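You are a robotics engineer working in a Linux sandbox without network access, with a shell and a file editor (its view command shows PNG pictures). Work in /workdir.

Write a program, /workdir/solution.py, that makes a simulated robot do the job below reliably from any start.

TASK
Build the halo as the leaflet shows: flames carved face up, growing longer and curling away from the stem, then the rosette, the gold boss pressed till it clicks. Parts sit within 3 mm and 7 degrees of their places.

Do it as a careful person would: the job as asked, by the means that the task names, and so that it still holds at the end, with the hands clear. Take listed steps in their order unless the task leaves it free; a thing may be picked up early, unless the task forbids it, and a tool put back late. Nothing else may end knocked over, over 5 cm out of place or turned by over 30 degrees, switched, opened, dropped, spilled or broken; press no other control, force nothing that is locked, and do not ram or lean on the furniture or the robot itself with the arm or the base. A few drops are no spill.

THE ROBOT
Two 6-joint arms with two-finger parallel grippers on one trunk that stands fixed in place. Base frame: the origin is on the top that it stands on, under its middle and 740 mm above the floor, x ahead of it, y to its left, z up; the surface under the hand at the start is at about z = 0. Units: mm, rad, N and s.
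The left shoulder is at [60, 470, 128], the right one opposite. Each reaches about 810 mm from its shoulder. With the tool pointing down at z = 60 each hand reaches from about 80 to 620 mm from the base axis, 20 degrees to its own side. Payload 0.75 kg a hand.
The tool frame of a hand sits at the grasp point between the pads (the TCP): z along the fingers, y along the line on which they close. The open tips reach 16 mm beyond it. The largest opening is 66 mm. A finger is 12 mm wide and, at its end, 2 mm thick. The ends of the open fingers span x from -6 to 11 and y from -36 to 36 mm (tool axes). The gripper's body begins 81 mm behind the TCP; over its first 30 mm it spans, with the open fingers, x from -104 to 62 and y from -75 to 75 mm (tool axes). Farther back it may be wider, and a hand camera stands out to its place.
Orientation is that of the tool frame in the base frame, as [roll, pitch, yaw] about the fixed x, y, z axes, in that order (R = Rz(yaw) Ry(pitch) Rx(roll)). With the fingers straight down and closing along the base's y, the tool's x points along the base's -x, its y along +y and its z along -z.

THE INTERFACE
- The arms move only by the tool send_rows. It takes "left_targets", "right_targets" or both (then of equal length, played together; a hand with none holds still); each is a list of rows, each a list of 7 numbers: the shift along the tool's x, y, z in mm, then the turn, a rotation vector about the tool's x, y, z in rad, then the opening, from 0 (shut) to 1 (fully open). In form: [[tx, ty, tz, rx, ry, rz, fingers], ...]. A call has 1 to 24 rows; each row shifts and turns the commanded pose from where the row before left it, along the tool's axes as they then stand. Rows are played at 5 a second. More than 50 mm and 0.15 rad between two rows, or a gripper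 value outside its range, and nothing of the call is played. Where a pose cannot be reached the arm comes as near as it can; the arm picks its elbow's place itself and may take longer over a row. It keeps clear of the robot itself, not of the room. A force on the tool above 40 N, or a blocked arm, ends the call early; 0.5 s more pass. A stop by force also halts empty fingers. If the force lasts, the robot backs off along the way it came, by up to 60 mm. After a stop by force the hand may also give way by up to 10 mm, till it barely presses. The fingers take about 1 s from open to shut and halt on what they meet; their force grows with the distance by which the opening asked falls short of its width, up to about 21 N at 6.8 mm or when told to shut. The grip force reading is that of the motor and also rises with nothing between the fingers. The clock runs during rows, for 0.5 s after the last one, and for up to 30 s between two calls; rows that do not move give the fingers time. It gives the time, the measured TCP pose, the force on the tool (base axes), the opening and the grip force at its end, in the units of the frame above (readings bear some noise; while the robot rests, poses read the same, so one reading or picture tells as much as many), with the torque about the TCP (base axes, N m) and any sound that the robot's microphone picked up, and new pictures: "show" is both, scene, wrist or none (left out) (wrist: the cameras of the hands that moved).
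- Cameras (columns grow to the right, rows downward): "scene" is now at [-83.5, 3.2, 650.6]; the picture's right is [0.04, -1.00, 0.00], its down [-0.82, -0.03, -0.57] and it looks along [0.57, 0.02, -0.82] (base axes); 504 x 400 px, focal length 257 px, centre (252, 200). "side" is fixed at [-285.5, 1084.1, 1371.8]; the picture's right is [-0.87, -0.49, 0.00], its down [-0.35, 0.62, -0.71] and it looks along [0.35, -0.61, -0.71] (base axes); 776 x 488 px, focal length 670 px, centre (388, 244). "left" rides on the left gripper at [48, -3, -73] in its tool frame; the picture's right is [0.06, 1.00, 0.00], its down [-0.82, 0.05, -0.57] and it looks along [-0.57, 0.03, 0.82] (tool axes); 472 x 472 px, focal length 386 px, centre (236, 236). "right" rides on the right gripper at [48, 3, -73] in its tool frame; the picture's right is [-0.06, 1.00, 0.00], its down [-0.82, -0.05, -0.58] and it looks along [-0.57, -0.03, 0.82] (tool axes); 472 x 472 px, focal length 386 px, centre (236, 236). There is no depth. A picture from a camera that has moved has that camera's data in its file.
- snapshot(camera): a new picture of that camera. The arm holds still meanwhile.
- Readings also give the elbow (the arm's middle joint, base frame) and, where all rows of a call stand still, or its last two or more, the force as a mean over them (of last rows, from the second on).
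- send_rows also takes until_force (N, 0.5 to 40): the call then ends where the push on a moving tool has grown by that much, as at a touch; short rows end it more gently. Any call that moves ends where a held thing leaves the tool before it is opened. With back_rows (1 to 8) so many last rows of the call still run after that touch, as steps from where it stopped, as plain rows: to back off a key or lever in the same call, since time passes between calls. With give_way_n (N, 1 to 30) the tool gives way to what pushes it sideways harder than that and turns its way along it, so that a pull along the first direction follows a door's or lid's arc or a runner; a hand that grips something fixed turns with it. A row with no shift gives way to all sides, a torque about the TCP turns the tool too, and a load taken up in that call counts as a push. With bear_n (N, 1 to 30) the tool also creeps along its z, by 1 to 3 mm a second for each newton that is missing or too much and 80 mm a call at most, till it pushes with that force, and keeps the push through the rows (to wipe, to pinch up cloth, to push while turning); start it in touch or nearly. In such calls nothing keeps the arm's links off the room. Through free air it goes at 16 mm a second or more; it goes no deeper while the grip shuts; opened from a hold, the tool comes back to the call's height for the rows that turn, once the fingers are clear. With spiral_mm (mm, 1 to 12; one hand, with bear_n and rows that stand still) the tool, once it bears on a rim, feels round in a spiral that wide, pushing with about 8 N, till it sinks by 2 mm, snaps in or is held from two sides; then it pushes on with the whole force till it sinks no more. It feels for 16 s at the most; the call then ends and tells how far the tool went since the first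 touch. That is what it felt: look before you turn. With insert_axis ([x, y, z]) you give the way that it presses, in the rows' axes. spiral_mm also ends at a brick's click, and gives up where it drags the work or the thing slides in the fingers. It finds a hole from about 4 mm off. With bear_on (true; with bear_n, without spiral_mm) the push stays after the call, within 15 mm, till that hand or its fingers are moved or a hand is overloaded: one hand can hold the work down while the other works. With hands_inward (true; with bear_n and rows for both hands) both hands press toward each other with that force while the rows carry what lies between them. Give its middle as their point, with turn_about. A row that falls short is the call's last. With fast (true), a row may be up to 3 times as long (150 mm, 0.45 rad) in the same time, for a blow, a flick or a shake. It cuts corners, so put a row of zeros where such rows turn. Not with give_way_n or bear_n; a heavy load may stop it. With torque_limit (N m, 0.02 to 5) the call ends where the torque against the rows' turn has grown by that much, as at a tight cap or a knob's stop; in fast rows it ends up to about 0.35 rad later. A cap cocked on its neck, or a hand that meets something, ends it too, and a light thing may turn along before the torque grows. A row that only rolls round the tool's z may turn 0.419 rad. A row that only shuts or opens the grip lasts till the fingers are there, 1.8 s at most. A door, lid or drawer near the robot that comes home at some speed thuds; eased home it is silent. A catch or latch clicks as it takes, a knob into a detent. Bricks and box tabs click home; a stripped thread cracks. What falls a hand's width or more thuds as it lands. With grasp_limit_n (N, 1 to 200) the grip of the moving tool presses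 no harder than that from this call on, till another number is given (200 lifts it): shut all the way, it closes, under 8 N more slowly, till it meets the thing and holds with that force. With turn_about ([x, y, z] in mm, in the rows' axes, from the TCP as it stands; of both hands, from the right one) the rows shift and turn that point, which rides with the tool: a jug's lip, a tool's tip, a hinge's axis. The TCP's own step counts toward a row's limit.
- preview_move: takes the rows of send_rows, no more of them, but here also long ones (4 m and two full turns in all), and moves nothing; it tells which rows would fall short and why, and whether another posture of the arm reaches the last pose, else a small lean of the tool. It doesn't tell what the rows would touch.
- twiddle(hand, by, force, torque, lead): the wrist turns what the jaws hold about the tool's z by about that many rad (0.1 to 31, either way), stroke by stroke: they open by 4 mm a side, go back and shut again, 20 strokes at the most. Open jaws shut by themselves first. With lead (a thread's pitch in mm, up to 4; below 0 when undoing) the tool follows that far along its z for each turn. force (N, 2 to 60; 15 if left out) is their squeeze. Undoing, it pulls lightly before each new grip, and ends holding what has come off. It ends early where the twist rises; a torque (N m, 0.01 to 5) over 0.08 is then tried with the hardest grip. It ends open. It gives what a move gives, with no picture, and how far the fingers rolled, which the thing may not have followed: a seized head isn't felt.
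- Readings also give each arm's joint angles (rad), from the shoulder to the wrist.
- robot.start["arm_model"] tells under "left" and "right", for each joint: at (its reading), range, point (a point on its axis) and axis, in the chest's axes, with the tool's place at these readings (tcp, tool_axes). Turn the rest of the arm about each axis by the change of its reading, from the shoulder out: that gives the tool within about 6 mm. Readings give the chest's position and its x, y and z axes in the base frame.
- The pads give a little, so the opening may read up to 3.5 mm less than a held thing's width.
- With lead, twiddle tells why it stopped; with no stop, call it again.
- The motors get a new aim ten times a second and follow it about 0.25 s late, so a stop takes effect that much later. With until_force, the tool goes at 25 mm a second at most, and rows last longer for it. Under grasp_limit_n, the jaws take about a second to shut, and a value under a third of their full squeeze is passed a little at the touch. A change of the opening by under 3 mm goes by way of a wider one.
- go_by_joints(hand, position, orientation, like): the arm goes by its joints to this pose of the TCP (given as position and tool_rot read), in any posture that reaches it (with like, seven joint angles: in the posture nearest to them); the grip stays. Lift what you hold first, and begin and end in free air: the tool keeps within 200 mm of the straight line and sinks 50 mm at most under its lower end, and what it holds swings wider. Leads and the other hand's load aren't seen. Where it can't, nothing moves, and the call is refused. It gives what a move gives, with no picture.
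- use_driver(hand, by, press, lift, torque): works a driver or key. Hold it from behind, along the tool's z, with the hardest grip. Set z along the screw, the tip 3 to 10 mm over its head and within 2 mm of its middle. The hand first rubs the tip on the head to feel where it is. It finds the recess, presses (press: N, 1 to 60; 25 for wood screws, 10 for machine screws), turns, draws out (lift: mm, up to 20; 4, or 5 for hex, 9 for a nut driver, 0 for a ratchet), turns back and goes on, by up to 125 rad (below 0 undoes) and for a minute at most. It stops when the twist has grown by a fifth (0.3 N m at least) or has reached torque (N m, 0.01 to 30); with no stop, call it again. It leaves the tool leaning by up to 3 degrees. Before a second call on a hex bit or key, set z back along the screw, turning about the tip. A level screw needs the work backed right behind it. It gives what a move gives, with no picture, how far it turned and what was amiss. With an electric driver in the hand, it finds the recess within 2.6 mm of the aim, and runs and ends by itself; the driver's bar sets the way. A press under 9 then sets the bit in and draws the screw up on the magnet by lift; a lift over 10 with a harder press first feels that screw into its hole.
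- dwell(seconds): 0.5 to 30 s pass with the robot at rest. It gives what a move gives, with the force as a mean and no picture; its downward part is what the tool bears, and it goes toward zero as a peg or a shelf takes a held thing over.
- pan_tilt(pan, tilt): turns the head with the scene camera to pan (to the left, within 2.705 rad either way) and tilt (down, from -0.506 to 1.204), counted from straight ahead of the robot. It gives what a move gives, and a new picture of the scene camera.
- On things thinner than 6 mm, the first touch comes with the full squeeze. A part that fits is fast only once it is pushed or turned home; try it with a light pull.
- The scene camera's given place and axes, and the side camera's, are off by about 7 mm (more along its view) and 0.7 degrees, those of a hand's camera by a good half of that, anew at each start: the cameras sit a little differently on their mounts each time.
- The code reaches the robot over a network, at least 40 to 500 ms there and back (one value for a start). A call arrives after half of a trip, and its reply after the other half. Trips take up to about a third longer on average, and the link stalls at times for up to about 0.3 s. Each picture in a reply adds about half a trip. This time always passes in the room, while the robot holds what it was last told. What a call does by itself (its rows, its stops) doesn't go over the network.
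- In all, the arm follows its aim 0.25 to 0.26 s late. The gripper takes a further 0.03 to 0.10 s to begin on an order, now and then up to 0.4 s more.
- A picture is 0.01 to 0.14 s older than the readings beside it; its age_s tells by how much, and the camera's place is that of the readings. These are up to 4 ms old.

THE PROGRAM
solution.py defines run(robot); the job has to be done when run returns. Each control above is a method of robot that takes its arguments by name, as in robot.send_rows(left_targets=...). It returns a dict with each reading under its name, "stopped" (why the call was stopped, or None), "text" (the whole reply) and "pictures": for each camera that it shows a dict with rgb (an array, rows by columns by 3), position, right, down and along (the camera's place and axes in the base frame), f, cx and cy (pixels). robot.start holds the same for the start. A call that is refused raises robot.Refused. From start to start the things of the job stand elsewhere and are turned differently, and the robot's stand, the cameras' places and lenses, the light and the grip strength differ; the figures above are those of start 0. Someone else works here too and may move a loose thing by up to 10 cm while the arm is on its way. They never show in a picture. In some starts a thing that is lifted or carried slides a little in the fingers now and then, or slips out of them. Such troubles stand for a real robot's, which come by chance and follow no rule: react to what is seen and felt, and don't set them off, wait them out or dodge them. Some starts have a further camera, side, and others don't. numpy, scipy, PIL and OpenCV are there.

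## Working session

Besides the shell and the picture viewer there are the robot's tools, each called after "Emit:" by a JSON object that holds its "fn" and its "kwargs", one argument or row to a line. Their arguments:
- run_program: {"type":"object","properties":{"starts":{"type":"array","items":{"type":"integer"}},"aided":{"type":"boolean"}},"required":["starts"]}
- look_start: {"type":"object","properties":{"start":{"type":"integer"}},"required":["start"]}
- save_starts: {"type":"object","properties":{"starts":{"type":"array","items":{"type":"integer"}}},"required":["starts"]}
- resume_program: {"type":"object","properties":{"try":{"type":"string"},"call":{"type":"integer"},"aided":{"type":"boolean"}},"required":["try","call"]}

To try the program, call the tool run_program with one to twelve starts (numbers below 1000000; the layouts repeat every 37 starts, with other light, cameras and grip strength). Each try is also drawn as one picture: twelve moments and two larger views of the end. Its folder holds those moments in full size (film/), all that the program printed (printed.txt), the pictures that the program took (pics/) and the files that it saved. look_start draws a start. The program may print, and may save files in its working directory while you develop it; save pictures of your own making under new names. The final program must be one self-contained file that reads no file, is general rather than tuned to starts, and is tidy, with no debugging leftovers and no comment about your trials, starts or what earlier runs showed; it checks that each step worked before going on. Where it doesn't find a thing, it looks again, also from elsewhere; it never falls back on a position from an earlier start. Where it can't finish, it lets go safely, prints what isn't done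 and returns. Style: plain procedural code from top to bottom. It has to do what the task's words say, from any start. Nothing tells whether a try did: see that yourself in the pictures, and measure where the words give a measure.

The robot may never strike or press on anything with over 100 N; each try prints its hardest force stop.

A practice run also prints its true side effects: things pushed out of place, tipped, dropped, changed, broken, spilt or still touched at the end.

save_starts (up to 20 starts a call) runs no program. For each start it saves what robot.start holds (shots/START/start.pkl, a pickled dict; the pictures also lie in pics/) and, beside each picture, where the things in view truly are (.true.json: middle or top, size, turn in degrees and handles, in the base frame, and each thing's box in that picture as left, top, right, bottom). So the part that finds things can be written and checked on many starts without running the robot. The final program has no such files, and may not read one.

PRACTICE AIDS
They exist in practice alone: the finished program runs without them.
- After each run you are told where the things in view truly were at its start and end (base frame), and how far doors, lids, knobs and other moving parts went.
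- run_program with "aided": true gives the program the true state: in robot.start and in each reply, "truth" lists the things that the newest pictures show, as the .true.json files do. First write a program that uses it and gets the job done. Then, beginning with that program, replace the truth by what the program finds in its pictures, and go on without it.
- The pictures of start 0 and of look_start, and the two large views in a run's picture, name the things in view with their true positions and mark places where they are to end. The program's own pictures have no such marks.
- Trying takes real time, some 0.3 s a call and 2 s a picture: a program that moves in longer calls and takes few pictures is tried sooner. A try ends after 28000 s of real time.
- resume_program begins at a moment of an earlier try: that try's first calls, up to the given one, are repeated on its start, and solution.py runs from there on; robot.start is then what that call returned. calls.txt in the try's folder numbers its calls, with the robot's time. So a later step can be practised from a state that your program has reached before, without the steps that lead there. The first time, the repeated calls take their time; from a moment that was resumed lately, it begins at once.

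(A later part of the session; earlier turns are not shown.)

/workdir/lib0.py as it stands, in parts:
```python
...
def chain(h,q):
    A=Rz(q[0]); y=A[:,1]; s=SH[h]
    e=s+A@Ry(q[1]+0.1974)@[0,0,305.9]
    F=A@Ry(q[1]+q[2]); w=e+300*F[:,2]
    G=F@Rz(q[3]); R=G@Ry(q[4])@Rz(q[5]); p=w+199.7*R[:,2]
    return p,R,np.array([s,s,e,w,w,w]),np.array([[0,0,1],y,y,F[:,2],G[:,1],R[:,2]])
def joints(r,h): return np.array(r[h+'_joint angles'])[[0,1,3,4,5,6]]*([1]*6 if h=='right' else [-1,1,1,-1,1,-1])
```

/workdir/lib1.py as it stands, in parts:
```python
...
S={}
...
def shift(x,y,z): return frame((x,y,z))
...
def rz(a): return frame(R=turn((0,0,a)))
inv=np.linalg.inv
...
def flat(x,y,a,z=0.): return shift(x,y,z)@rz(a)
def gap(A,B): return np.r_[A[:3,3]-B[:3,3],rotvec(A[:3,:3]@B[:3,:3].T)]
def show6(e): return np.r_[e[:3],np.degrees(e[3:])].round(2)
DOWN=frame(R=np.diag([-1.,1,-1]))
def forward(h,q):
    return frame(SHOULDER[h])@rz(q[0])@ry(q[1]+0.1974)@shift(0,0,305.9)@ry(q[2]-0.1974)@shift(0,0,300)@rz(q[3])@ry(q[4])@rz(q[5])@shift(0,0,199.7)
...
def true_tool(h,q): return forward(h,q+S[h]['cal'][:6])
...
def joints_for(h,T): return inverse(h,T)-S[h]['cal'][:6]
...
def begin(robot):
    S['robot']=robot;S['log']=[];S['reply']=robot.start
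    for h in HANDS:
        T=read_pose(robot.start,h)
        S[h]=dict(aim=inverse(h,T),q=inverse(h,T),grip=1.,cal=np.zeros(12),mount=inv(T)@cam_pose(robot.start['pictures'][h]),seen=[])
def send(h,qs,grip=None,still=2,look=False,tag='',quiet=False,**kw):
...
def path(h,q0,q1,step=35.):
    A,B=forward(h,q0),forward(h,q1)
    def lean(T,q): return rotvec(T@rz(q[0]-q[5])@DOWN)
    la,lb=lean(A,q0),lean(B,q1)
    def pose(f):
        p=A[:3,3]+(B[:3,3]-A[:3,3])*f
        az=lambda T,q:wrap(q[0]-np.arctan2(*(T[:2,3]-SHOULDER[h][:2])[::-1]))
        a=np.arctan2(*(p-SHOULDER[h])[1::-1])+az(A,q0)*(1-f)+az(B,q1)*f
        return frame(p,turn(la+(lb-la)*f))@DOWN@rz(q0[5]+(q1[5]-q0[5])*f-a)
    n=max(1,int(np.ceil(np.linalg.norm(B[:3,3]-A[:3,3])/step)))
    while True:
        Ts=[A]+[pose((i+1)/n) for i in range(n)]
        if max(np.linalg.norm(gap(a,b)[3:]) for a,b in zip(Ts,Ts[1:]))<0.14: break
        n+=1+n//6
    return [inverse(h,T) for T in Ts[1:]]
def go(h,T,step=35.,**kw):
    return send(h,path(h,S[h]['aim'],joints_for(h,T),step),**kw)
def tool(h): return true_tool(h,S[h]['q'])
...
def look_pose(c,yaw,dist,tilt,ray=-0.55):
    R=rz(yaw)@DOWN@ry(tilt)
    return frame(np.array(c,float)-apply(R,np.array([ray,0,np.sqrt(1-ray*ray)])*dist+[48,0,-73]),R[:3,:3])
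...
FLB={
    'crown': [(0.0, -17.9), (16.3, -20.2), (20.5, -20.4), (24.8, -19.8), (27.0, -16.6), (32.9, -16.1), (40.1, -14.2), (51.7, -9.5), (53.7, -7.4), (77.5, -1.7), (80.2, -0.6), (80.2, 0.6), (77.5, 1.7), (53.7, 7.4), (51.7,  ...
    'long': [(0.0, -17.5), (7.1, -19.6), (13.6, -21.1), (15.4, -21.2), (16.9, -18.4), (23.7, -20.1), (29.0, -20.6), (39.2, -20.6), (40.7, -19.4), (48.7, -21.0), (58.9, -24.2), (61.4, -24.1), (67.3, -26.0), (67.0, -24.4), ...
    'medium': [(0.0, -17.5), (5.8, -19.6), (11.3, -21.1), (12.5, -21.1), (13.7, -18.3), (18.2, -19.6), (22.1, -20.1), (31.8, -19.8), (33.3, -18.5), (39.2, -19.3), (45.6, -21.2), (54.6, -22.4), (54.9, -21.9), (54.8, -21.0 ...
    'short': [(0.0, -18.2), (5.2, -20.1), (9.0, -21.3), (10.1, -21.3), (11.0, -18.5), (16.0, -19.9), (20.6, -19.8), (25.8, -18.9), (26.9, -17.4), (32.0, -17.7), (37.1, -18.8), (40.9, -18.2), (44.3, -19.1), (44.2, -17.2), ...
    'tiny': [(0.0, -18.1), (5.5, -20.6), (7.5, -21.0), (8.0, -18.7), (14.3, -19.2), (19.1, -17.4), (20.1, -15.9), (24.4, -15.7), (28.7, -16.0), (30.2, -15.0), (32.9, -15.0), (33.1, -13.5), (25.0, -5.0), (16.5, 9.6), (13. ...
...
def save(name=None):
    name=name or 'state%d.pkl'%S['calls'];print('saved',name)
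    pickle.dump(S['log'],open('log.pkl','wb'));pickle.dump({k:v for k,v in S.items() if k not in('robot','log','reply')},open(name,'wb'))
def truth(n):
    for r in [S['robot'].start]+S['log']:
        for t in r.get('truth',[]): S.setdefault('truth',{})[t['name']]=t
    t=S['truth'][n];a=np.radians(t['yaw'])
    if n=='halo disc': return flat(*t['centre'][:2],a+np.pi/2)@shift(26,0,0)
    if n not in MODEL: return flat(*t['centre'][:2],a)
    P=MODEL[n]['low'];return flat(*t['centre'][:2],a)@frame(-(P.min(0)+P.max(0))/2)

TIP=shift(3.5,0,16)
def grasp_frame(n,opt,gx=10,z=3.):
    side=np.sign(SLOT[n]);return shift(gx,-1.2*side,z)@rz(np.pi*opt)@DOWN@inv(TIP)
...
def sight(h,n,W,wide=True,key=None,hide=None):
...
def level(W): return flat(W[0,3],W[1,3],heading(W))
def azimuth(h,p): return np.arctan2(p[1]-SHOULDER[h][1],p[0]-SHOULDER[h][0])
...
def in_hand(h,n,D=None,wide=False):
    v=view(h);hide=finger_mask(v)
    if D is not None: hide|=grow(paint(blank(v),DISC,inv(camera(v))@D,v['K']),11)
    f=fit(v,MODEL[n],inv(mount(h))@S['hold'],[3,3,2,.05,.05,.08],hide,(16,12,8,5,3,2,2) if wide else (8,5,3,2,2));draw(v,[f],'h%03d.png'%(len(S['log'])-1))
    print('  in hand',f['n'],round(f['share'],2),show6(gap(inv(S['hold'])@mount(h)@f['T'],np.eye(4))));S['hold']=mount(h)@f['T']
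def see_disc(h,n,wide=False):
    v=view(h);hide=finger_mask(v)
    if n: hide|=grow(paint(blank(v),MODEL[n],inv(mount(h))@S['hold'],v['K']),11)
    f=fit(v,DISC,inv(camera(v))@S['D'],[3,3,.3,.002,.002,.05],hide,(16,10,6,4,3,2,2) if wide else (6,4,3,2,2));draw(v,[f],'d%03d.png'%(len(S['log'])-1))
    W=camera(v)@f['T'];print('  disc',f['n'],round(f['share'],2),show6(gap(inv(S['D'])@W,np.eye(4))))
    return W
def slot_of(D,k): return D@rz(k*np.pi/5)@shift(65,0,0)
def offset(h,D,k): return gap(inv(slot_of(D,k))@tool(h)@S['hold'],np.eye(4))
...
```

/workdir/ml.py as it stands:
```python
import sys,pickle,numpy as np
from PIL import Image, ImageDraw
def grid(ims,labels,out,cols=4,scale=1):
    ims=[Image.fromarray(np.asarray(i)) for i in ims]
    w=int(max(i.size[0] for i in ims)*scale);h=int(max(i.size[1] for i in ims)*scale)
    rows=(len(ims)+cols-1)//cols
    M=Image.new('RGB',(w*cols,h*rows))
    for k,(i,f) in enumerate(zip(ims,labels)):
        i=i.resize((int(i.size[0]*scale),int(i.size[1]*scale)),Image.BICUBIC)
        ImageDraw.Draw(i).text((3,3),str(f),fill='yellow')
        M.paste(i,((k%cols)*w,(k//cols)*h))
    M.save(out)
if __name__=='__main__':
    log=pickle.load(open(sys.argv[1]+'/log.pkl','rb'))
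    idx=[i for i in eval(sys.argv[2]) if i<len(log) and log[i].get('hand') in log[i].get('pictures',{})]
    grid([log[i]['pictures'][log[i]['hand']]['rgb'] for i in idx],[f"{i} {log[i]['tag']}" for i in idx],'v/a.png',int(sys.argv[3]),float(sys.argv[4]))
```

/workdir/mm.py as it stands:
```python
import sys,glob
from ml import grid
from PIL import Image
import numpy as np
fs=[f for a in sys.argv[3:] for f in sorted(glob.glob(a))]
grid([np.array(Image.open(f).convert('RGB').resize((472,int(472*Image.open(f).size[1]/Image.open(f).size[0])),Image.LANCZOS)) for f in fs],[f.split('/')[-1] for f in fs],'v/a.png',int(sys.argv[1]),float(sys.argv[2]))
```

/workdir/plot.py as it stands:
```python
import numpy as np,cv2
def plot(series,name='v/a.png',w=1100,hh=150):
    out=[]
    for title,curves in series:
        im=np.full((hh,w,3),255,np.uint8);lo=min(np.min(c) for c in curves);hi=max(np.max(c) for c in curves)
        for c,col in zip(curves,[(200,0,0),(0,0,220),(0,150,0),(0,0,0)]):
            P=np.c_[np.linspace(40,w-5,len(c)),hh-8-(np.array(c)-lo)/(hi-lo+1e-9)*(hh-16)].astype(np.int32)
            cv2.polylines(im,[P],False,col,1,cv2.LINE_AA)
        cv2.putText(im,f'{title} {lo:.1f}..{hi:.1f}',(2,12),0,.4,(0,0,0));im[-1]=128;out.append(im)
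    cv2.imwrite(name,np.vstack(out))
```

View /workdir/v/a.png

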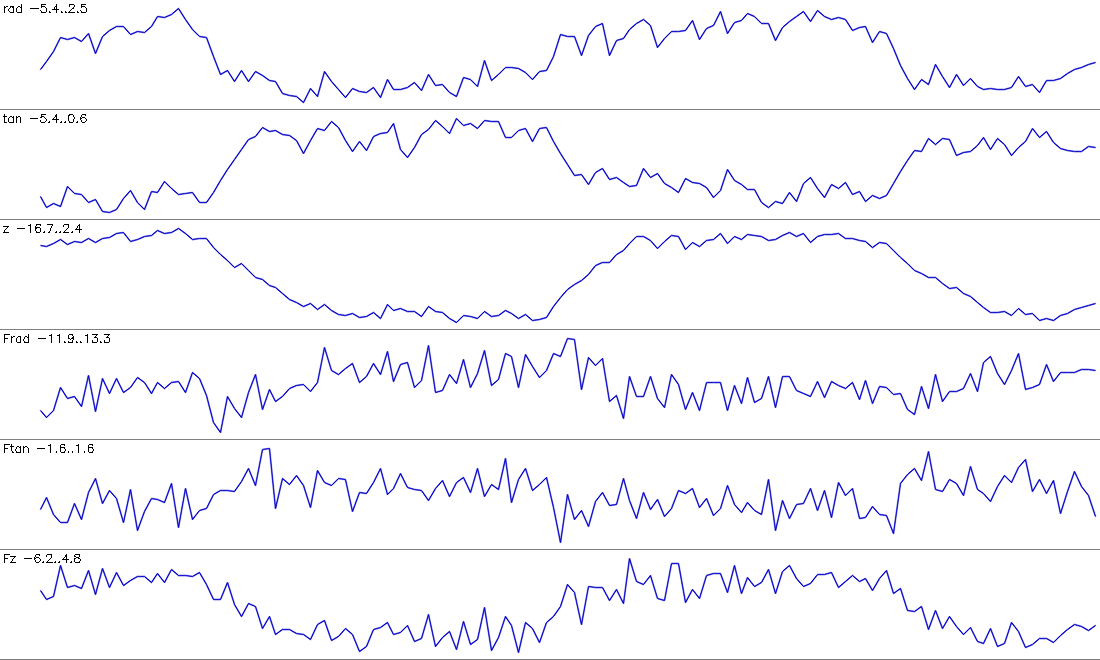

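```bash
cd /workdir; python3 - <<'E'
from lib1 import *
for size in FLB:
    B=np.array(FLB[size]);P=np.vstack([np.linspace(a,b,40) for a,b in zip(B,B[1:])])
    print(size)
    for gx in range(6,24,2):
        ps=np.radians(np.arange(-15,15.1,.5));w=[]
        for p in ps:
            Q=(P-[gx,0])@rz(p)[:2,:2].T;m=abs(Q[:,0])<5.5
            w.append(Q[m,1].max()-Q[m,1].min())
        w=np.array(w);i=30
        while 0<i<60 and min(w[i-1],w[i+1])<w[i]: i+= -1 if w[i-1]<w[i+1] else 1
        print('  ',gx,'yaw',np.degrees(ps[i]).round(1),'w',w[i].round(1),'rise at -4,+4',(w[max(i-8,0)]-w[i]).round(2),(w[min(i+8,60)]-w[i]).round(2))
E
```

```text
crown
   6 yaw 0.5 w 39.0 rise at -4,+4 0.08 0.14
   8 yaw 0.5 w 39.5 rise at -4,+4 0.14 0.2
   10 yaw 1.0 w 40.1 rise at -4,+4 0.07 0.11
   12 yaw 0.5 w 40.5 rise at -4,+4 0.04 0.09
   14 yaw 0.0 w 40.7 rise at -4,+4 0.1 0.1
   16 yaw 2.5 w 40.8 rise at -4,+4 0.02 0.05
   18 yaw 2.5 w 40.8 rise at -4,+4 0.02 0.05
   20 yaw 2.5 w 40.8 rise at -4,+4 0.02 0.05
   22 yaw 2.5 w 40.8 rise at -4,+4 0.02 0.05
long
   6 yaw 4.0 w 38.5 rise at -4,+4 0.77 0.05
   8 yaw 3.0 w 39.1 rise at -4,+4 0.86 0.04
   10 yaw 0.5 w 39.5 rise at -4,+4 0.98 0.04
   12 yaw -2.5 w 39.5 rise at -4,+4 1.14 0.09
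   14 yaw -3.5 w 39.5 rise at -4,+4 0.37 0.11
   16 yaw -3.5 w 39.5 rise at -4,+4 0.33 0.12
   18 yaw -3.5 w 39.5 rise at -4,+4 0.64 0.12
   20 yaw -3.0 w 39.3 rise at -4,+4 1.05 0.36
   22 yaw 1.5 w 38.4 rise at -4,+4 1.04 0.92
medium
   6 yaw 4.5 w 39.1 rise at -4,+4 0.3 -0.03
   8 yaw 0.0 w 39.5 rise at -4,+4 0.69 0.11
   10 yaw -1.5 w 39.5 rise at -4,+4 0.65 0.11
   12 yaw -3.5 w 39.4 rise at -4,+4 0.55 0.15
   14 yaw -5.5 w 39.2 rise at -4,+4 1.14 0.25
   16 yaw -5.5 w 39.2 rise at -4,+4 0.89 0.25
   18 yaw -1.0 w 38.6 rise at -4,+4 0.61 0.93
   20 yaw 3.5 w 37.5 rise at -4,+4 0.9 1.46
   22 yaw 9.0 w 35.7 rise at -4,+4 0.98 2.15
short
   6 yaw 0.0 w 40.0 rise at -4,+4 0.49 0.02
   8 yaw 0.0 w 40.0 rise at -4,+4 0.49 0.02
   10 yaw -1.5 w 40.0 rise at -4,+4 0.44 0.07
   12 yaw -3.5 w 39.9 rise at -4,+4 0.34 0.12
   14 yaw -5.0 w 39.2 rise at -4,+4 0.81 0.77
   16 yaw -0.5 w 38.6 rise at -4,+4 0.51 1.25
   18 yaw 5.0 w 37.4 rise at -4,+4 0.78 1.51
   20 yaw 10.5 w 35.0 rise at -4,+4 0.96 1.07
   22 yaw 15.0 w 30.9 rise at -4,+4 0.69 0.0
tiny
   6 yaw -1.0 w 39.9 rise at -4,+4 0.24 -0.01
   8 yaw -1.5 w 39.9 rise at -4,+4 0.29 0.02
   10 yaw -6.0 w 39.6 rise at -4,+4 -0.03 0.24
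   12 yaw -4.0 w 38.4 rise at -4,+4 0.15 1.47
   14 yaw 1.5 w 37.7 rise at -4,+4 0.65 1.62
   16 yaw 7.5 w 35.3 rise at -4,+4 0.86 0.57
   18 yaw 13.0 w 30.6 rise at -4,+4 0.35 2.21
   20 yaw 12.0 w 29.1 rise at -4,+4 0.31 -0.44
   22 yaw 0.0 w 27.6 rise at -4,+4 0.67 -0.22
```

```bash
cd /workdir; cat >> lib1.py <<'E'
def slack(h,q,sign):
    load=2.4*np.sin(q[1]+.1974)+12.7*(.306*np.sin(q[1]+.1974)+.3*np.sin(q[1]+q[2]))
    up=np.array([2,9-1.5*load,7,3,2,4])/1000;dn=-np.array([4,5+3.2*load,6,3,6,5])/1000
    L=S[h].setdefault('learn',np.zeros((2,6)))
    return np.where(sign>0,up+L[0],dn+L[1])
def drive(h,qs,learn=True,dead=.0008,**kw):
    A=S[h];aim=A['aim'].copy();qm=A['q'].copy();out=[];run=np.zeros(6)
    for q in qs:
        d=q-qm;mv=abs(d)>dead
        new=np.where(mv,q+slack(h,q,np.sign(d)),aim);qm=np.where(mv,q,qm)
        run=np.where(mv,np.where(run*d>0,run+d,d),run)
        e=gap(forward(h,new),forward(h,aim));n=int(max(np.linalg.norm(e[:3])/48,np.linalg.norm(e[3:])/.145))+1
        out+=[aim+(new-aim)*(i+1)/n for i in range(n)];aim=new
    r=send(h,out,**kw)
    if learn and not r['stopped']:
        e=qs[-1]-A['q'];L=A['learn']
        L[0]+=np.where(run>.006,.3*e.clip(-.012,.012),0);L[1]+=np.where(run<-.006,.3*e.clip(-.012,.012),0)
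    return r
def move(h,T,step=30.,ease=True,**kw):
    q1=joints_for(h,T);qs=path(h,S[h]['q'],q1,step)
    if ease:
        a=([S[h]['q']]+qs)[-2];d=np.linalg.norm(gap(forward(h,a),forward(h,q1))*[1,1,1,200,200,200])
        qs=qs[:-1]+[q1+(a-q1)*x/d for x in (12,5,1.5) if x<d*.7]+[q1]
    r=drive(h,qs,**kw)
    if not kw.get('quiet'): print('    miss',show6(gap(tool(h)@TIP,T@TIP)))
    return r
E
sed -i 's/for a,b in zip(Ts,Ts\[1:\]))<0.14/for a,b in zip(Ts,Ts[1:]))<0.12/' lib1.py
cat > exp5.py <<'E'
def run(robot):
    begin(robot);h='right'
    D=truth('halo disc');n='right long flame'
    go('left',shift(330,430,230)@DOWN)
    for yaw,dist,tilt in [(0,230,0.3),(1,200,-.15),(2.4,200,0.3),(-0.7,180,0.2),(-2.4,200,0)]:
        move(h,look_pose(D[:3,3]+[0,0,12],azimuth(h,D[:3,3])+yaw,dist,tilt,-.45),look=True,still=3,tag='disc')
        D=level(sight(h,'halo disc',D,key=0))
    F=truth(n);G=grasp_frame(n,0)
    move(h,shift(0,0,110)@F@G,look=True,still=3,tag='over');F=level(sight(h,n,F))
    move(h,shift(0,0,30)@F@G,look=True,still=3,tag='over',grip=56/66);F=level(sight(h,n,F,False))
    move(h,F@G,10,tag='down')
    send(h,[],grip=0,still=5,tag='shut',look=True);S['hold']=inv(tool(h))@F;print('hold vs plan',show6(gap(G@S['hold'],np.eye(4))));in_hand(h,n,wide=True)
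    move(h,shift(0,0,35)@F@G,look=True,still=3,tag='lift');in_hand(h,n,wide=True)
    send(h,[],still=20,look=True);in_hand(h,n)
    S['D']=D;k=-1
    slot=slot_of(D,k)
    move(h,slot@shift(30,0,40)@inv(S['hold']),look=True,still=3,tag='look');in_hand(h,n,D,True)
    move(h,slot@shift(0,0,40)@inv(S['hold']),still=2,tag='above')
    move(h,slot@shift(0,0,21)@inv(S['hold']),10,still=3,look=True,tag='hover');S['D']=see_disc(h,n,True);print('off',show6(offset(h,S['D'],k)))
    for j in range(3):
        move(h,slot_of(S['D'],k)@shift(0,0,20)@inv(S['hold']),10,still=3,look=True,tag='hover');S['D']=see_disc(h,n);print('off',show6(offset(h,S['D'],k)))
    save()
    for j in range(4):
        move(h,slot_of(S['D'],k)@shift(0,0,14-3*j)@inv(S['hold']),2,still=3,look=True,tag='in',learn=False);S['D']=see_disc(h,n);print('off',show6(offset(h,S['D'],k)))
    save()
E
cat lib1.py exp5.py > solution.py
```

```text
(no output)
```

Emit:
{"fn": "run_program", "kwargs": {
  "starts": [24],
  "aided": true
}}

```text
start 24: the program ran to its end; ended at 77 s after 23 calls; force stops 0; side effects: halo long right is still touched; halo long right does not stay where it was left; picture: runs/009_start24/film.png
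truly, at the start (base frame, mm): halo disc middle [230.0, -18.0, 19.0], turned -52.0 degrees; crown flame middle [264.0, -248.0, 8.0], turned -145.0 degrees; left long flame middle [179.0, 311.0, 8.0], turned -88.0 degrees; right long flame middle [434.0, -301.0, 8.0], turned -78.0 degrees; left medium flame middle [370.0, 272.0, 8.0], turned -138.0 degrees; right medium flame middle [183.0, 173.0, 8.0], turned -24.0 degrees; left short flame middle [338.0, -360.0, 8.0], turned 126.0 degrees; right short flame middle [278.0, 296.0, 8.0], turned -149.0 degrees; left tiny flame middle [401.0, 91.0, 8.0], turned 60.0 degrees; right tiny flame middle [453.0, -149.0, 8.0], turned 11.0 degrees; lotus rosette middle [432.0, -51.0, 7.0], turned 134.0 degrees; gold boss middle [302.0, 144.0, 9.0], turned -9.0 degrees; lantern roof middle [365.0, 545.0, 32.0], turned -90.0 degrees; bud finial middle [240.0, 450.0, 21.0], turned -90.0 degrees; battery candle middle [240.0, 650.0, 31.0], turned -90.0 degrees; lantern leaflet middle [618.0, 790.0, 133.0], turned -90.0 degrees
truly, at the end (base frame, mm): halo disc middle [229.0, -18.0, 19.0], turned -52.0 degrees; crown flame middle [264.0, -248.0, 8.0], turned -145.0 degrees; left long flame middle [179.0, 311.0, 8.0], turned -88.0 degrees; right long flame middle [341.0, 5.0, 14.0], turned 2.0 degrees; left medium flame middle [370.0, 272.0, 8.0], turned -138.0 degrees; right medium flame middle [183.0, 173.0, 8.0], turned -24.0 degrees; left short flame middle [338.0, -360.0, 8.0], turned 126.0 degrees; right short flame middle [278.0, 296.0, 8.0], turned -149.0 degrees; left tiny flame middle [401.0, 91.0, 8.0], turned 60.0 degrees; right tiny flame middle [453.0, -149.0, 8.0], turned 11.0 degrees; lotus rosette middle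 [432.0, -51.0, 7.0], turned 134.0 degrees; gold boss middle [302.0, 144.0, 9.0], turned -9.0 degrees; bud finial middle [240.0, 450.0, 21.0], turned -90.0 degrees; lantern roof middle [365.0, 545.0, 32.0], turned -90.0 degrees; halo leaflet middle [602.0, 73.0, 133.0], turned -90.0 degrees; battery candle middle [240.0, 650.0, 31.0], turned -90.0 degrees
  right [ 423.2 -280.6   59. ] dq [-4.5 17.1  5.4 -5.2 -0.3 -1.5] [3.5, 1.3, -5.0] 37.8 32.9 
  in hand 183 0.87 [-0.01  0.04 -0.01  0.13  0.04 -0.04]
12 look right [347.8   9.8  59. ] dq [-1.1  2.9  9.  -9.4  0.3  0.3] [-9.9, -16.6, -1.5] 37.8 33.1 
    miss [ 0.16 -0.31 -0.44 -0.26 -0.16  0.41]
  in hand 198 0.91 [ 0.06 -0.27  0.04 -1.16 -0.27  0.08]
13 above right [318.7   6.9  57. ] dq [ -2.2  37.3  -7.9 -17.7   7.9  -0.2] [10.0, 18.5, -1.7] 37.8 32.6 
    miss [ 0.97 -1.66 -2.35 -0.66 -0.13 -0.05]
14 hover right [317.5   6.4  37.2] dq [ -2.3   1.4   3.8 -15.   -0.3   4.3] [-0.8, -1.9, 1.6] 37.8 33.0 
    miss [-0.2  -2.07 -3.11 -0.4   0.01  0.  ]
  disc 100 0.94 [ 0.71  0.56  0.44 -0.05 -0.05 -0.05]
off [-0.52 -2.9  17.4  -0.39  0.11  0.05]
15 hover right [317.9   7.8  38.5] dq [ -2.6   1.   15.5 -14.8  -1.9  -1.6] [-6.5, -11.9, -0.8] 37.8 32.9 
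    miss [ 0.02 -1.47 -1.38 -0.29  0.02  0.03]
  disc 104 0.95 [-0.48 -0.08 -0.2  -0.   -0.02  0.  ]
off [ 0.3  -1.15 18.81 -0.29  0.05  0.03]
16 hover right [318.5  10.9  44.4] dq [ -1.6  25.9  12.9 -13.5  -2.5  -0.5] [7.0, 14.3, -2.2] 37.8 32.7 
    miss [ 1.11  2.25  4.66  0.74 -0.4  -0.05]
  disc 110 0.95 [ 0.25 -0.06  0.11 -0.03 -0.02  0.  ]
off [ 1.03  2.14 24.39  0.73 -0.4  -0.06]
17 hover right [317.8   9.9  42.3] dq [ -1.8  -3.4  13.4 -11.8  -3.8   5.2] [-2.3, -6.3, 1.6] 37.8 32.8 
    miss [ 0.05  1.09  2.48  0.4  -0.07 -0.09]
  disc 107 0.88 [-0.02  0.01 -0.19 -0.01  0.   -0.03]
off [ 0.14  1.16 22.63  0.4  -0.09 -0.07]
saved state19.pkl
18 in right [318.    8.7  34.3] dq [-1.2 -1.6 -2.7 -9.4  2.9 -1.4] [1.0, 1.2, 4.0] 37.8 32.7 
    miss [ 0.34 -0.24  0.6  -0.06 -0.18  0.42]
  disc 91 0.94 [ 0.08  0.11  0.22 -0.02 -0.02  0.03]
off [ 0.36 -0.52 14.32 -0.06 -0.15  0.39]
19 in right [318.1   8.8  31.4] dq [ -1.4   0.2  -5.5 -16.    6.3  -0.9] [1.0, 0.4, 3.7] 37.8 32.9 
    miss [ 0.37 -0.35  0.5  -0.16 -0.08 -0.  ]
  disc 91 0.99 [-0.13 -0.03 -0.01  0.01 -0.01 -0.14]
off [ 0.45 -0.12 11.49 -0.17 -0.06  0.14]
20 in right [318.2   8.6  28.1] dq [ -1.7   1.4  -6.7 -16.2   6.3  -2.9] [1.4, 1.3, 3.7] 37.8 33.0 
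    miss [ 0.59 -0.24  0.19 -0.16 -0.09  0.11]
  disc 89 0.98 [ 0.01 -0.19 -0.26  0.01  0.01 -0.05]
off [ 0.46 -0.09  8.45 -0.16 -0.09  0.16]
21 in right [318.    8.7  24.5] dq [ -1.3   2.2  -7.1 -16.3   5.8  -2.7] [1.6, 1.8, 3.5] 37.8 33.1 
    miss [ 0.26  0.1  -0.14 -0.16 -0.09  0.14]
  disc 91 0.99 [-0.1   0.22 -0.15  0.   -0.   -0.  ]
off [ 0.49 -0.07  4.99 -0.16 -0.09  0.15]
saved state23.pkl
```

```bash
cd /workdir; cat runs/009_start24/printed.txt | sed 's/right//' | cut -c1-125 | head -52
```

```text
0  left [333.4 430.  229.6] dq [ 2.   9.7 -7.5 -0.3 -4.2  1.4] [8.7, -0.3, 2.3] 66.0 0.2 
1 disc  [245.1 -15.7 155.3] dq [  2.7  -4.   20.1 -16.1  -9.5   2.8] [-7.2, -17.8, -4.9] 65.8 0.1 
    miss [ 0.03 -0.88  0.37 -0.17 -0.71  0.27]
  sight halo disc 469 0.78 [-10.93  13.38  -0.01  -0.02  -0.06   0.91]
2 disc  [267.1 -45.3 109.7] dq [  9.9  24.3  -0.6 -19.9   5.2  18.7] [6.3, 11.2, -0.3] 65.8 0.1 
    miss [-0.96 -1.55 -0.45 -0.52 -0.5  -0.29]
  sight halo disc 423 0.82 [ 2.63 -1.46 -0.   -0.04  0.    0.09]
3 disc  [245.9   5.1 124.1] dq [  1.   -2.   17.5 -11.2   0.3  11.9] [-0.8, -2.4, 1.2] 65.8 0.0 
    miss [ 1.48 -1.3  -1.14 -0.24 -0.69  0.12]
  sight halo disc 506 0.87 [ 0.77 -0.07  0.06  0.1   0.06 -0.39]
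4 disc  [225.9  -5.3 103.8] dq [  3.9   4.4   8.5 -13.8  -1.   -0.8] [-4.2, -9.4, -0.7] 65.8 0.0 
    miss [ 1.66 -0.77 -0.75 -0.31 -0.17 -0.23]
  sight halo disc 379 0.87 [-0.19 -0.02  0.07  0.02 -0.03  0.15]
5 disc  [224.9  41.1 116.2] dq [ -1.8   0.4  17.9 -13.2  -7.1  -4.2] [1.0, 0.9, 2.8] 65.8 0.0 
    miss [ 3.73 -0.48 -1.38  0.05 -0.74 -0.04]
  sight halo disc 441 0.88 [-0.09  0.02  0.01 -0.04 -0.    0.04]
6 over  [ 429.4 -289.9  131.2] dq [ 0.2 -7.7 12.9 -6.9 -2.9 -2.1] [-8.2, -3.2, -2.4] 65.8 0.0 
    miss [ 0.5  -1.06  2.26  0.34 -0.16  0.29]
  sight  long flame 244 0.98 [-8.68 -6.72  0.28  0.02 -0.33  1.21]
7 over  [ 421.  -284.2   49.7] dq [-5.9 -5.8 -1.8 -5.8  1.8  0.4] [-1.0, -0.6, 3.3] 55.8 0.0 
    miss [ 0.28 -2.66  0.68 -0.05 -0.   -0.52]
  sight  long flame 256 0.97 [ 0.15 -0.04  1.07  0.04 -0.1  -0.08]
8 down  [ 421.8 -282.3   20.3] dq [ -4.4  -4.8  -6.4 -11.3   3.   -0.2] [1.8, 0.3, 4.5] 55.8 0.0 
    miss [ 1.12 -0.65  1.3   0.02 -0.14  0.22]
9 shut  [ 421.1 -283.1   20.1] dq [-6.  -7.3 -1.5 -9.5  0.3  3.1] [0.1, 0.1, 6.7] 37.8 32.8 
hold vs plan [-1.44 -0.14 -1.12 -0.14 -0.07  0.12]
  in hand 204 0.94 [-1.04  0.49  0.89  0.73 -0.02 -3.33]
10 lift  [ 422.6 -281.2   56.8] dq [-5.4 21.   7.8 -4.5 -1.6 -2.5] [0.1, -0.5, -5.6] 37.8 33.0 
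    miss [ 1.93  0.58  2.78  0.44 -0.23 -0.34]
  in hand 188 0.88 [ 0.01  0.02 -0.13  0.1   0.23 -0.02]
11   [ 423.2 -280.6   59. ] dq [-4.5 17.1  5.4 -5.2 -0.3 -1.5] [3.5, 1.3, -5.0] 37.8 32.9 
  in hand 183 0.87 [-0.01  0.04 -0.01  0.13  0.04 -0.04]
12 look  [347.8   9.8  59. ] dq [-1.1  2.9  9.  -9.4  0.3  0.3] [-9.9, -16.6, -1.5] 37.8 33.1 
    miss [ 0.16 -0.31 -0.44 -0.26 -0.16  0.41]
  in hand 198 0.91 [ 0.06 -0.27  0.04 -1.16 -0.27  0.08]
13 above  [318.7   6.9  57. ] dq [ -2.2  37.3  -7.9 -17.7   7.9  -0.2] [10.0, 18.5, -1.7] 37.8 32.6 
    miss [ 0.97 -1.66 -2.35 -0.66 -0.13 -0.05]
14 hover  [317.5   6.4  37.2] dq [ -2.3   1.4   3.8 -15.   -0.3   4.3] [-0.8, -1.9, 1.6] 37.8 33.0 
    miss [-0.2  -2.07 -3.11 -0.4   0.01  0.  ]
  disc 100 0.94 [ 0.71  0.56  0.44 -0.05 -0.05 -0.05]
off [-0.52 -2.9  17.4  -0.39  0.11  0.05]
15 hover  [317.9   7.8  38.5] dq [ -2.6   1.   15.5 -14.8  -1.9  -1.6] [-6.5, -11.9, -0.8] 37.8 32.9 
    miss [ 0.02 -1.47 -1.38 -0.29  0.02  0.03]
  disc 104 0.95 [-0.48 -0.08 -0.2  -0.   -0.02  0.  ]
off [ 0.3  -1.15 18.81 -0.29  0.05  0.03]
16 hover  [318.5  10.9  44.4] dq [ -1.6  25.9  12.9 -13.5  -2.5  -0.5] [7.0, 14.3, -2.2] 37.8 32.7 
    miss [ 1.11  2.25  4.66  0.74 -0.4  -0.05]
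  disc 110 0.95 [ 0.25 -0.06  0.11 -0.03 -0.02  0.  ]
off [ 1.03  2.14 24.39  0.73 -0.4  -0.06]
17 hover  [317.8   9.9  42.3] dq [ -1.8  -3.4  13.4 -11.8  -3.8   5.2] [-2.3, -6.3, 1.6] 37.8 32.8 
    miss [ 0.05  1.09  2.48  0.4  -0.07 -0.09]
  disc 107 0.88 [-0.02  0.01 -0.19 -0.01  0.   -0.03]
```

```bash
cd /workdir; cat > exp6.py <<'E'
def run(robot):
    load(robot,'/workdir/runs/009_start24/state19.pkl');h='right';n='right long flame';k=-1
    for dx,dy,da in [(.4,1.2,0),(.4,-1.2,0),(1.6,0,0),(-.8,0,0),(.4,0,3),(.4,2,0),(.4,-2,0),(2.6,0,0),(-1.6,0,0),(.4,0,-6),(.4,3,0),(.4,-3,0),(4,0,0),(-2.6,0,0)]:
        at_=lambda z:slot_of(S['D'],k)@flat(dx,dy,np.radians(da),z)@inv(S['hold'])
        move(h,at_(36),10,quiet=True)
        move(h,at_(25),3,quiet=True,ease=False)
        move(h,at_(19),2,still=2,look=True,quiet=True,ease=False);S['D']=see_disc(h,n,True);o=show6(offset(h,S['D'],k))
        r=move(h,at_(10),1.5,still=2,look=True,learn=False,quiet=True,ease=False);S['D']=see_disc(h,n,True);print('TRY',dx,dy,da,o[[0,1,2,5]],'->',show6(offset(h,S['D'],k))[[0,1,2,5]],r[h+'_wrist_force'])
        in_hand(h,n,S['D'])
    move(h,at_(36),10,quiet=True)
    save()
E
cat lib1.py exp6.py > solution.py
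```

```text
(no output)
```

Emit:
{"fn": "resume_program", "kwargs": {
  "try": "009_start24",
  "call": 19,
  "aided": true
}}

```text
start 24: the program ran to its end; ended at 189 s after 57 calls; force stops 0; side effects: halo long right is still touched; picture: runs/010_start24/film.png
truly, at the start (base frame, mm): halo disc middle [230.0, -18.0, 19.0], turned -52.0 degrees; crown flame middle [264.0, -248.0, 8.0], turned -145.0 degrees; left long flame middle [179.0, 311.0, 8.0], turned -88.0 degrees; right long flame middle [434.0, -301.0, 8.0], turned -78.0 degrees; left medium flame middle [370.0, 272.0, 8.0], turned -138.0 degrees; right medium flame middle [183.0, 173.0, 8.0], turned -24.0 degrees; left short flame middle [338.0, -360.0, 8.0], turned 126.0 degrees; right short flame middle [278.0, 296.0, 8.0], turned -149.0 degrees; left tiny flame middle [401.0, 91.0, 8.0], turned 60.0 degrees; right tiny flame middle [453.0, -149.0, 8.0], turned 11.0 degrees; lotus rosette middle [432.0, -51.0, 7.0], turned 134.0 degrees; gold boss middle [302.0, 144.0, 9.0], turned -9.0 degrees; lantern roof middle [365.0, 545.0, 32.0], turned -90.0 degrees; bud finial middle [240.0, 450.0, 21.0], turned -90.0 degrees; battery candle middle [240.0, 650.0, 31.0], turned -90.0 degrees; lantern leaflet middle [618.0, 790.0, 133.0], turned -90.0 degrees
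truly, at the end (base frame, mm): halo disc middle [225.0, -21.0, 19.0], turned -53.0 degrees; crown flame middle [264.0, -248.0, 8.0], turned -145.0 degrees; left long flame middle [179.0, 311.0, 8.0], turned -88.0 degrees; right long flame middle [335.0, 1.0, 45.0], turned 5.0 degrees; left medium flame middle [370.0, 272.0, 8.0], turned -138.0 degrees; right medium flame middle [183.0, 173.0, 8.0], turned -24.0 degrees; left short flame middle [338.0, -360.0, 8.0], turned 126.0 degrees; right short flame middle [278.0, 296.0, 8.0], turned -149.0 degrees; left tiny flame middle [401.0, 91.0, 8.0], turned 60.0 degrees; right tiny flame middle [453.0, -149.0, 8.0], turned 11.0 degrees; lotus rosette middle [432.0, -51.0, 7.0], turned 134.0 degrees; gold boss middle [302.0, 144.0, 9.0], turned -9.0 degrees; bud finial middle [240.0, 450.0, 21.0], turned -90.0 degrees; lantern roof middle [365.0, 545.0, 32.0], turned -90.0 degrees; halo leaflet middle [602.0, 73.0, 133.0], turned -90.0 degrees; battery candle middle [240.0, 650.0, 31.0], turned -90.0 degrees
-0.11]
  disc 102 0.89 [ 0.19 -0.04  0.04 -0.01  0.03  0.01]
  disc 92 0.89 [-0.19 -0.04 -0.    0.    0.03 -0.06]
TRY 0.4 0 3 [ 0.26 -1.05 18.39  3.01] -> [ 1.13  0.22 13.71  2.67] [-1.2, -0.1, 6.3]
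  in hand 144 0.98 [-0.08  0.01  0.22 -0.16  0.65 -0.15]
  disc 92 0.81 [-0.43 -0.16  0.05  0.02  0.   -0.11]
  disc 87 0.92 [ 0.07  0.06 -0.14  0.02  0.01 -0.01]
TRY 0.4 2 0 [ 0.61  2.85 19.95 -0.03] -> [ 0.92  3.15 13.04 -0.04] [2.3, 5.4, 9.2]
  in hand 137 0.94 [-0.41 -0.02  2.32 -1.08  6.95 -0.37]
  disc 77 0.84 [ 0.17 -0.    0.08  0.02  0.02 -0.03]
  disc 79 0.91 [-0.11 -0.04  0.25  0.03 -0.01  0.1 ]
TRY 0.4 -2 0 [-0.9  -2.51 18.11  0.12] -> [ 0.5  -1.42 12.07 -0.23] [-4.8, -7.6, 3.8]
  in hand 136 0.95 [ 1.98  1.14  1.57 -1.28  6.74 -2.91]
  disc 90 0.9 [-0.09 -0.52 -0.2   0.02  0.04 -0.21]
  disc 66 0.96 [ 0.17 -0.09 -0.17  0.02  0.04  0.  ]
TRY 2.6 0 0 [ 2.53 -0.84 17.74  0.2 ] -> [ 2.68 -1.4  11.37  0.05] [-0.8, -0.3, 5.3]
  in hand 102 0.8 [ 0.26  0.77  2.47 -5.09  9.45 -1.16]
  disc 74 0.9 [-0.15  0.3   0.14  0.   -0.04  0.17]
  disc 56 0.92 [-0.42  0.27 -0.18  0.05 -0.02  0.05]
TRY -1.6 0 0 [-1.02 -1.63 17.44 -0.09] -> [ 1.27 -1.51 14.11 -0.34] [-1.4, -5.0, 8.6]
  in hand 76 0.7 [ 0.67  0.07 -0.24  0.31 -0.45 -0.94]
  disc 84 0.97 [-0.6  -0.31  0.06  0.02 -0.04 -0.1 ]
  disc 55 0.93 [ 0.16  0.1   0.19  0.06 -0.06 -0.01]
TRY 0.4 0 -6 [ 0.5  -0.3  18.29 -5.67] -> [ 1.34 -1.16 13.02 -5.83] [-1.1, -1.8, 6.7]
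  in hand 80 0.71 [ 1.51  1.52  2.97 -1.2   8.49 -1.57]
  disc 78 0.89 [-0.13 -0.02 -0.08  0.05  0.01 -0.14]
  disc 69 0.87 [ 0.01  0.02 -0.11  0.01 -0.01  0.15]
TRY 0.4 3 0 [ 1.37  2.46 19.89 -0.01] -> [ 4.01  2.36 16.72 -0.69] [-2.3, -6.8, 11.6]
  in hand 28 0.22 [-1.64  0.19  1.03  2.92  2.69 -2.64]
  disc 82 0.98 [-0.73 -0.19  0.    0.05 -0.   -0.28]
  disc 71 0.93 [ 0.16  0.06  0.21  0.02 -0.03  0.01]
TRY 0.4 -3 0 [ 1.47 -2.87 20.62  0.17] -> [ 3.99 -1.39 18.21 -0.34] [-0.6, -3.2, 13.7]
  in hand 17 0.14 [ 0.39 -0.11 -0.34 -0.82  0.3  -0.38]
  disc 73 0.94 [-0.87  0.13 -0.12  0.04  0.01  0.02]
  disc 70 0.91 [ 0.41 -0.04  0.08 -0.02 -0.02  0.02]
TRY 4 0 0 [ 4.38  0.29 18.21 -0.07] -> [ 5.88  1.37 16.88 -0.28] [-2.4, -3.2, 10.3]
  in hand 20 0.16 [-0.46 -0.51  0.15  0.24  0.33  1.12]
  disc 82 0.9 [-1.01 -0.05 -0.2   0.01  0.02 -0.18]
  disc 67 0.85 [-0.88  0.14  0.07 -0.04 -0.04  0.06]
TRY -2.6 0 0 [-1.98  1.41 22.83  0.35] -> [ 2.08  1.56 18.84 -0.54] [-1.5, -1.8, 12.6]
  in hand 17 0.13 [ 0.02  0.    0.02  0.1  -0.01  0.07]
saved state76.pkl
```

```bash
cd /workdir; grep -A1 TRY runs/010_start24/printed.txt | head -14; R=runs/010_start24; ls $R/h*.png | head -20;  python3 mm.py 3 .7 $R/h003.png $R/h023.png $R/h031.png $R/h039.png $R/h047.png $R/h055.png
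```

```text
TRY 0.4 1.2 0 [ 0.5  -0.64 17.85 -0.03] -> [ 1.05  0.03 12.81 -0.21] [-2.8, -4.1, 7.5]
  in hand 153 0.97 [ 0.27 -0.01  1.14  0.28  0.56  0.21]
--
TRY 0.4 -1.2 0 [ 0.96 -2.14 17.52 -0.18] -> [ 1.52 -1.3  15.08  0.23] [2.1, 1.3, 3.2]
  in hand 164 0.94 [-0.18  0.16  0.45  0.05  1.77 -0.62]
--
TRY 1.6 0 0 [ 1.27  1.59 15.54  0.56] -> [ 2.13  1.17 13.87 -0.18] [6.5, 13.1, -2.0]
  in hand 159 0.92 [-0.41  0.36  1.29 -0.08  4.89 -1.29]
--
TRY -0.8 0 0 [-1.76 -0.76 18.19 -0.13] -> [-0.16  0.7  15.18  0.04] [-0.4, 1.6, 8.8]
  in hand 141 0.99 [-0.07  0.01  0.4  -0.07  0.77 -0.11]
--
TRY 0.4 0 3 [ 0.26 -1.05 18.39  3.01] -> [ 1.13  0.22 13.71  2.67] [-1.2, -0.1, 6.3]
  in hand 144 0.98 [-0.08  0.01  0.22 -0.16  0.65 -0.15]
runs/010_start24/h003.png
runs/010_start24/h007.png
runs/010_start24/h011.png
runs/010_start24/h015.png
runs/010_start24/h019.png
runs/010_start24/h023.png
runs/010_start24/h027.png
runs/010_start24/h031.png
runs/010_start24/h035.png
runs/010_start24/h039.png
runs/010_start24/h043.png
runs/010_start24/h047.png
runs/010_start24/h051.png
runs/010_start24/h055.png
```

View /workdir/v/a.png

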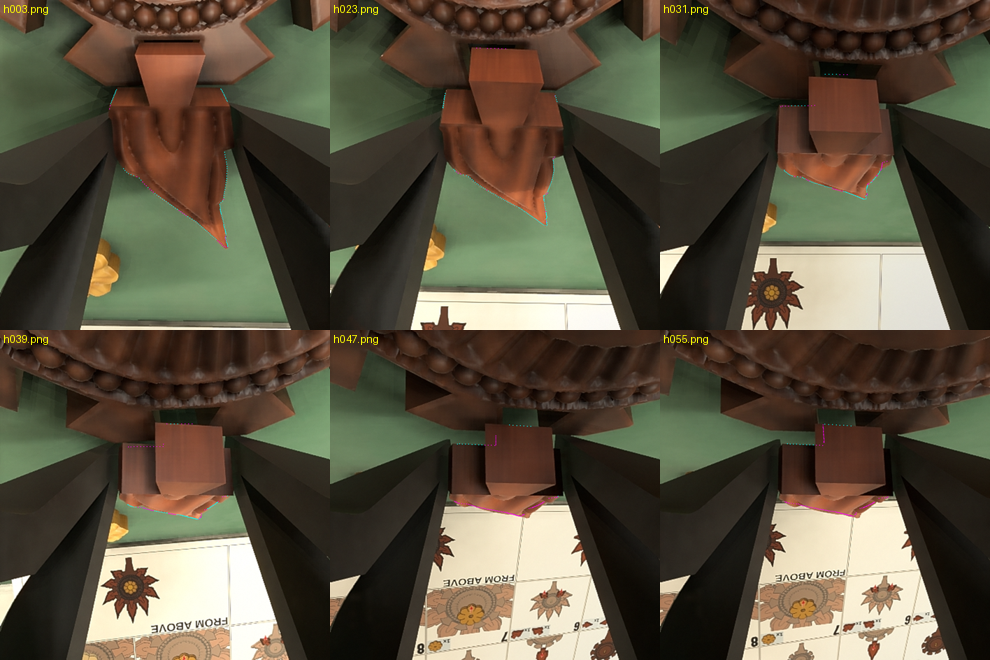

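```bash
cd /workdir; python3 - <<'E'
from lib1 import *
import lib0
from plot import plot
h='right';ser=[]
for run in ('008_start24','009_start24'):
    log=[r for r in pickle.load(open(f'runs/{run}/log.pkl','rb')) if r['hand']==h]
    E=[];Tq=[]
    for r in log:
        q=lib0.joints(r,h); p,R,pt,ax=lib0.chain(h,q)
        Tq.append(np.cross(ax,(p-pt)/1000)@r[h+'_wrist_force']+ax@r[h+'_torque']);E.append((q-r['aim'])*1000)
    E=np.array(E);Tq=np.array(Tq)
    for j in range(6):
        c=np.polyfit(E[:,j],Tq[:,j],1);print(run,j,c*[1000,1],np.corrcoef(E[:,j],Tq[:,j])[0,1].round(2),'tau sd',Tq[:,j].std().round(3),'resid mrad',(np.std(Tq[:,j]-np.polyval(c,E[:,j]))/abs(c[0])).round(1))
        if run[2]=='8': ser.append((f'j{j}',[E[:,j],(Tq[:,j]-c[1])/c[0]]))
plot(ser,hh=120)
E
```

```text
008_start24 0 [36.57 -0.06] 0.41 tau sd 0.265 resid mrad 6.6
008_start24 1 [103.    -1.34] 0.86 tau sd 1.388 resid mrad 6.8
008_start24 2 [106.29  -0.08] 0.38 tau sd 1.403 resid mrad 12.2
008_start24 3 [27.47  0.36] 0.48 tau sd 0.161 resid mrad 5.1
008_start24 4 [42.31 -0.3 ] 0.19 tau sd 0.794 resid mrad 18.4
008_start24 5 [ 5.51 -0.02] 0.54 tau sd 0.033 resid mrad 5.0
009_start24 0 [13.99 -0.1 ] 0.15 tau sd 0.245 resid mrad 17.3
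009_start24 1 [34.21 -0.54] 0.29 tau sd 1.469 resid mrad 41.0
009_start24 2 [204.96  -0.27] 0.71 tau sd 2.431 resid mrad 8.3
009_start24 3 [9.66 0.06] 0.38 tau sd 0.125 resid mrad 12.0
009_start24 4 [-240.     0.5] -0.57 tau sd 1.819 resid mrad 6.2
009_start24 5 [3.41 0.01] 0.38 tau sd 0.037 resid mrad 9.9
```

View /workdir/v/a.png

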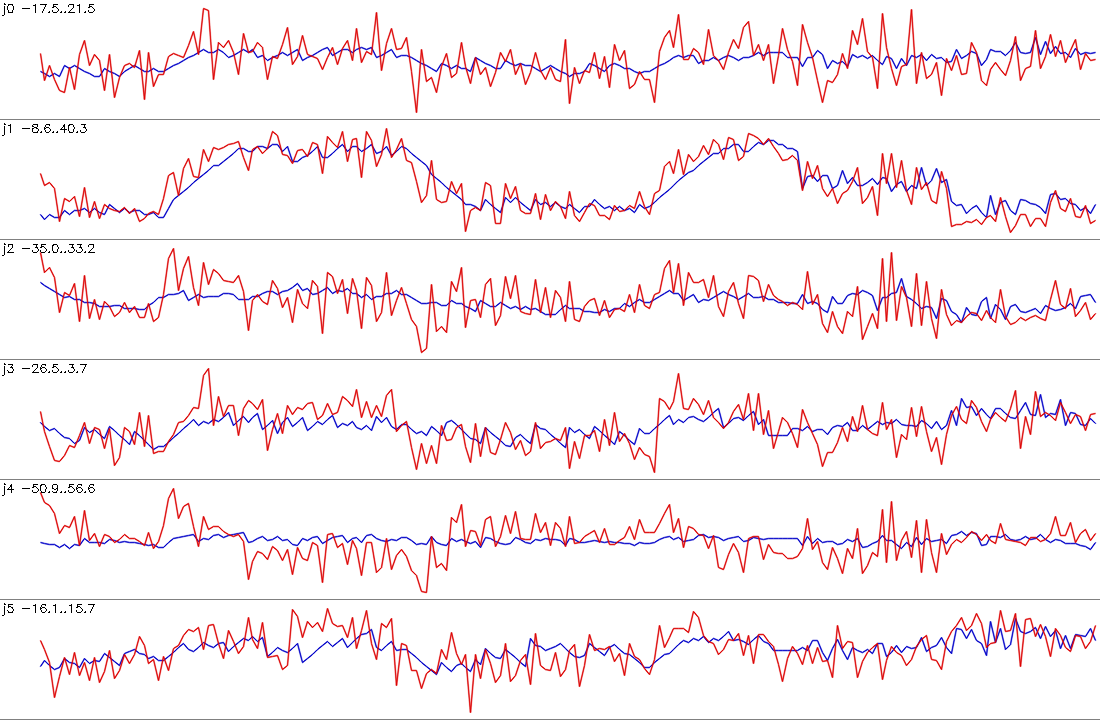

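```bash
cd /workdir; cat >> lib1.py <<'E'
def solve(h,q,hold,goal,free=(1,3,4,5)):
    q=q.copy();free=list(free);w=np.array([1,1,1,25,25,60.])
    err=lambda q:gap(true_tool(h,q)@hold,goal)*w
    for it in range(3):
        e=err(q);J=np.array([(err(q+np.eye(6)[j]*1e-4)-e)/1e-4 for j in free]).T
        q[free]-=np.linalg.lstsq(J,e,rcond=None)[0]
    return q
def wiggle(h,hold,goal,z0,z1,amp=.01,period=8,rows=24,free=(1,3,4,5),**kw):
    A=S[h];q0=A['q'].copy();mid=(slack(h,q0,np.ones(6))+slack(h,q0,-np.ones(6)))/2
    base=np.r_[(A['aim']-q0)[:3],mid[3:]];base[1]=np.clip(base[1]-slack(h,q0,np.ones(6))[1],-.003,.003)+slack(h,q0,np.ones(6))[1];out=[]
    for i in range(rows):
        a=2*np.pi*i/period;k=amp*min(1,(rows-1-i)/4)
        out.append(solve(h,q0,hold,shift(0,0,z0+(z1-z0)*(i+1)/rows)@goal,free)+base+k*np.array([0,0,0,np.cos(a),np.sin(a),1.5*np.sin(a*1.5)]))
    return send(h,out,still=0,**kw)
def pick(h,n,F,gx=10,z=2.,quiet=True):
    G=grasp_frame(n,0,gx,z)
    move(h,shift(0,0,30)@F@G,look=True,still=3,tag='over',grip=56/66,quiet=quiet);F=level(sight(h,n,F))
    move(h,F@G,6,tag='down',quiet=quiet)
    send(h,[],grip=0,still=5,tag='shut',quiet=quiet);S['hold']=inv(tool(h))@F
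    move(h,shift(0,0,35)@F@G,look=True,still=2,tag='lift',quiet=quiet);in_hand(h,n,wide=True);print('  hold',show6(gap(G@S['hold'],np.eye(4))))
E
cat > exp7.py <<'E'
def run(robot):
    load(robot,'/workdir/runs/009_start24/state19.pkl');h='right';n='right long flame';k=-1;N=shift(-5,0,0)
    H0=S['hold'].copy()
    for dx,dy,da in [(0,0,0),(0,1,0),(0,-1,0),(1,0,0),(-1,0,0),(0,0,3),(0,2,0),(0,-2,0),(2,0,0),(-2,0,0),(0,0,0)]:
        goal=lambda:slot_of(S['D'],k)@flat(.4+dx,dy,np.radians(da))
        at_=lambda z:shift(0,0,z)@goal()@inv(S['hold'])
        move(h,at_(38),10,quiet=True)
        move(h,at_(21),3,still=1,look=True,quiet=True,ease=False);S['D']=level(see_disc(h,n,True));o=show6(offset(h,S['D'],k))
        r=wiggle(h,S['hold']@N,goal()@N,18,11,look=True,quiet=True);S['D']=level(see_disc(h,n,True));in_hand(h,n,S['D'])
        print('TRY',dx,dy,da,o[[0,1,2,5]],'->',show6(offset(h,S['D'],k)),r[h+'_wrist_force'][2],'pivot',show6(gap(inv(H0)@S['hold'],np.eye(4)))[3:])
        if abs(gap(inv(H0)@S['hold'],np.eye(4))[4])>.07:
            move(h,at_(40),5,quiet=True);F=flat(400,-200,.5)
            move(h,shift(0,0,40)@F@inv(H0),quiet=True);move(h,shift(0,0,1)@F@inv(H0),4,quiet=True);send(h,[],grip=56/66,still=4,quiet=True)
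            pick(h,n,F);H0=S['hold'].copy();move(h,at_(45),quiet=True)
    move(h,at_(36),10,quiet=True)
    save()
E
cat lib1.py exp7.py > solution.py
```

```text
(no output)
```

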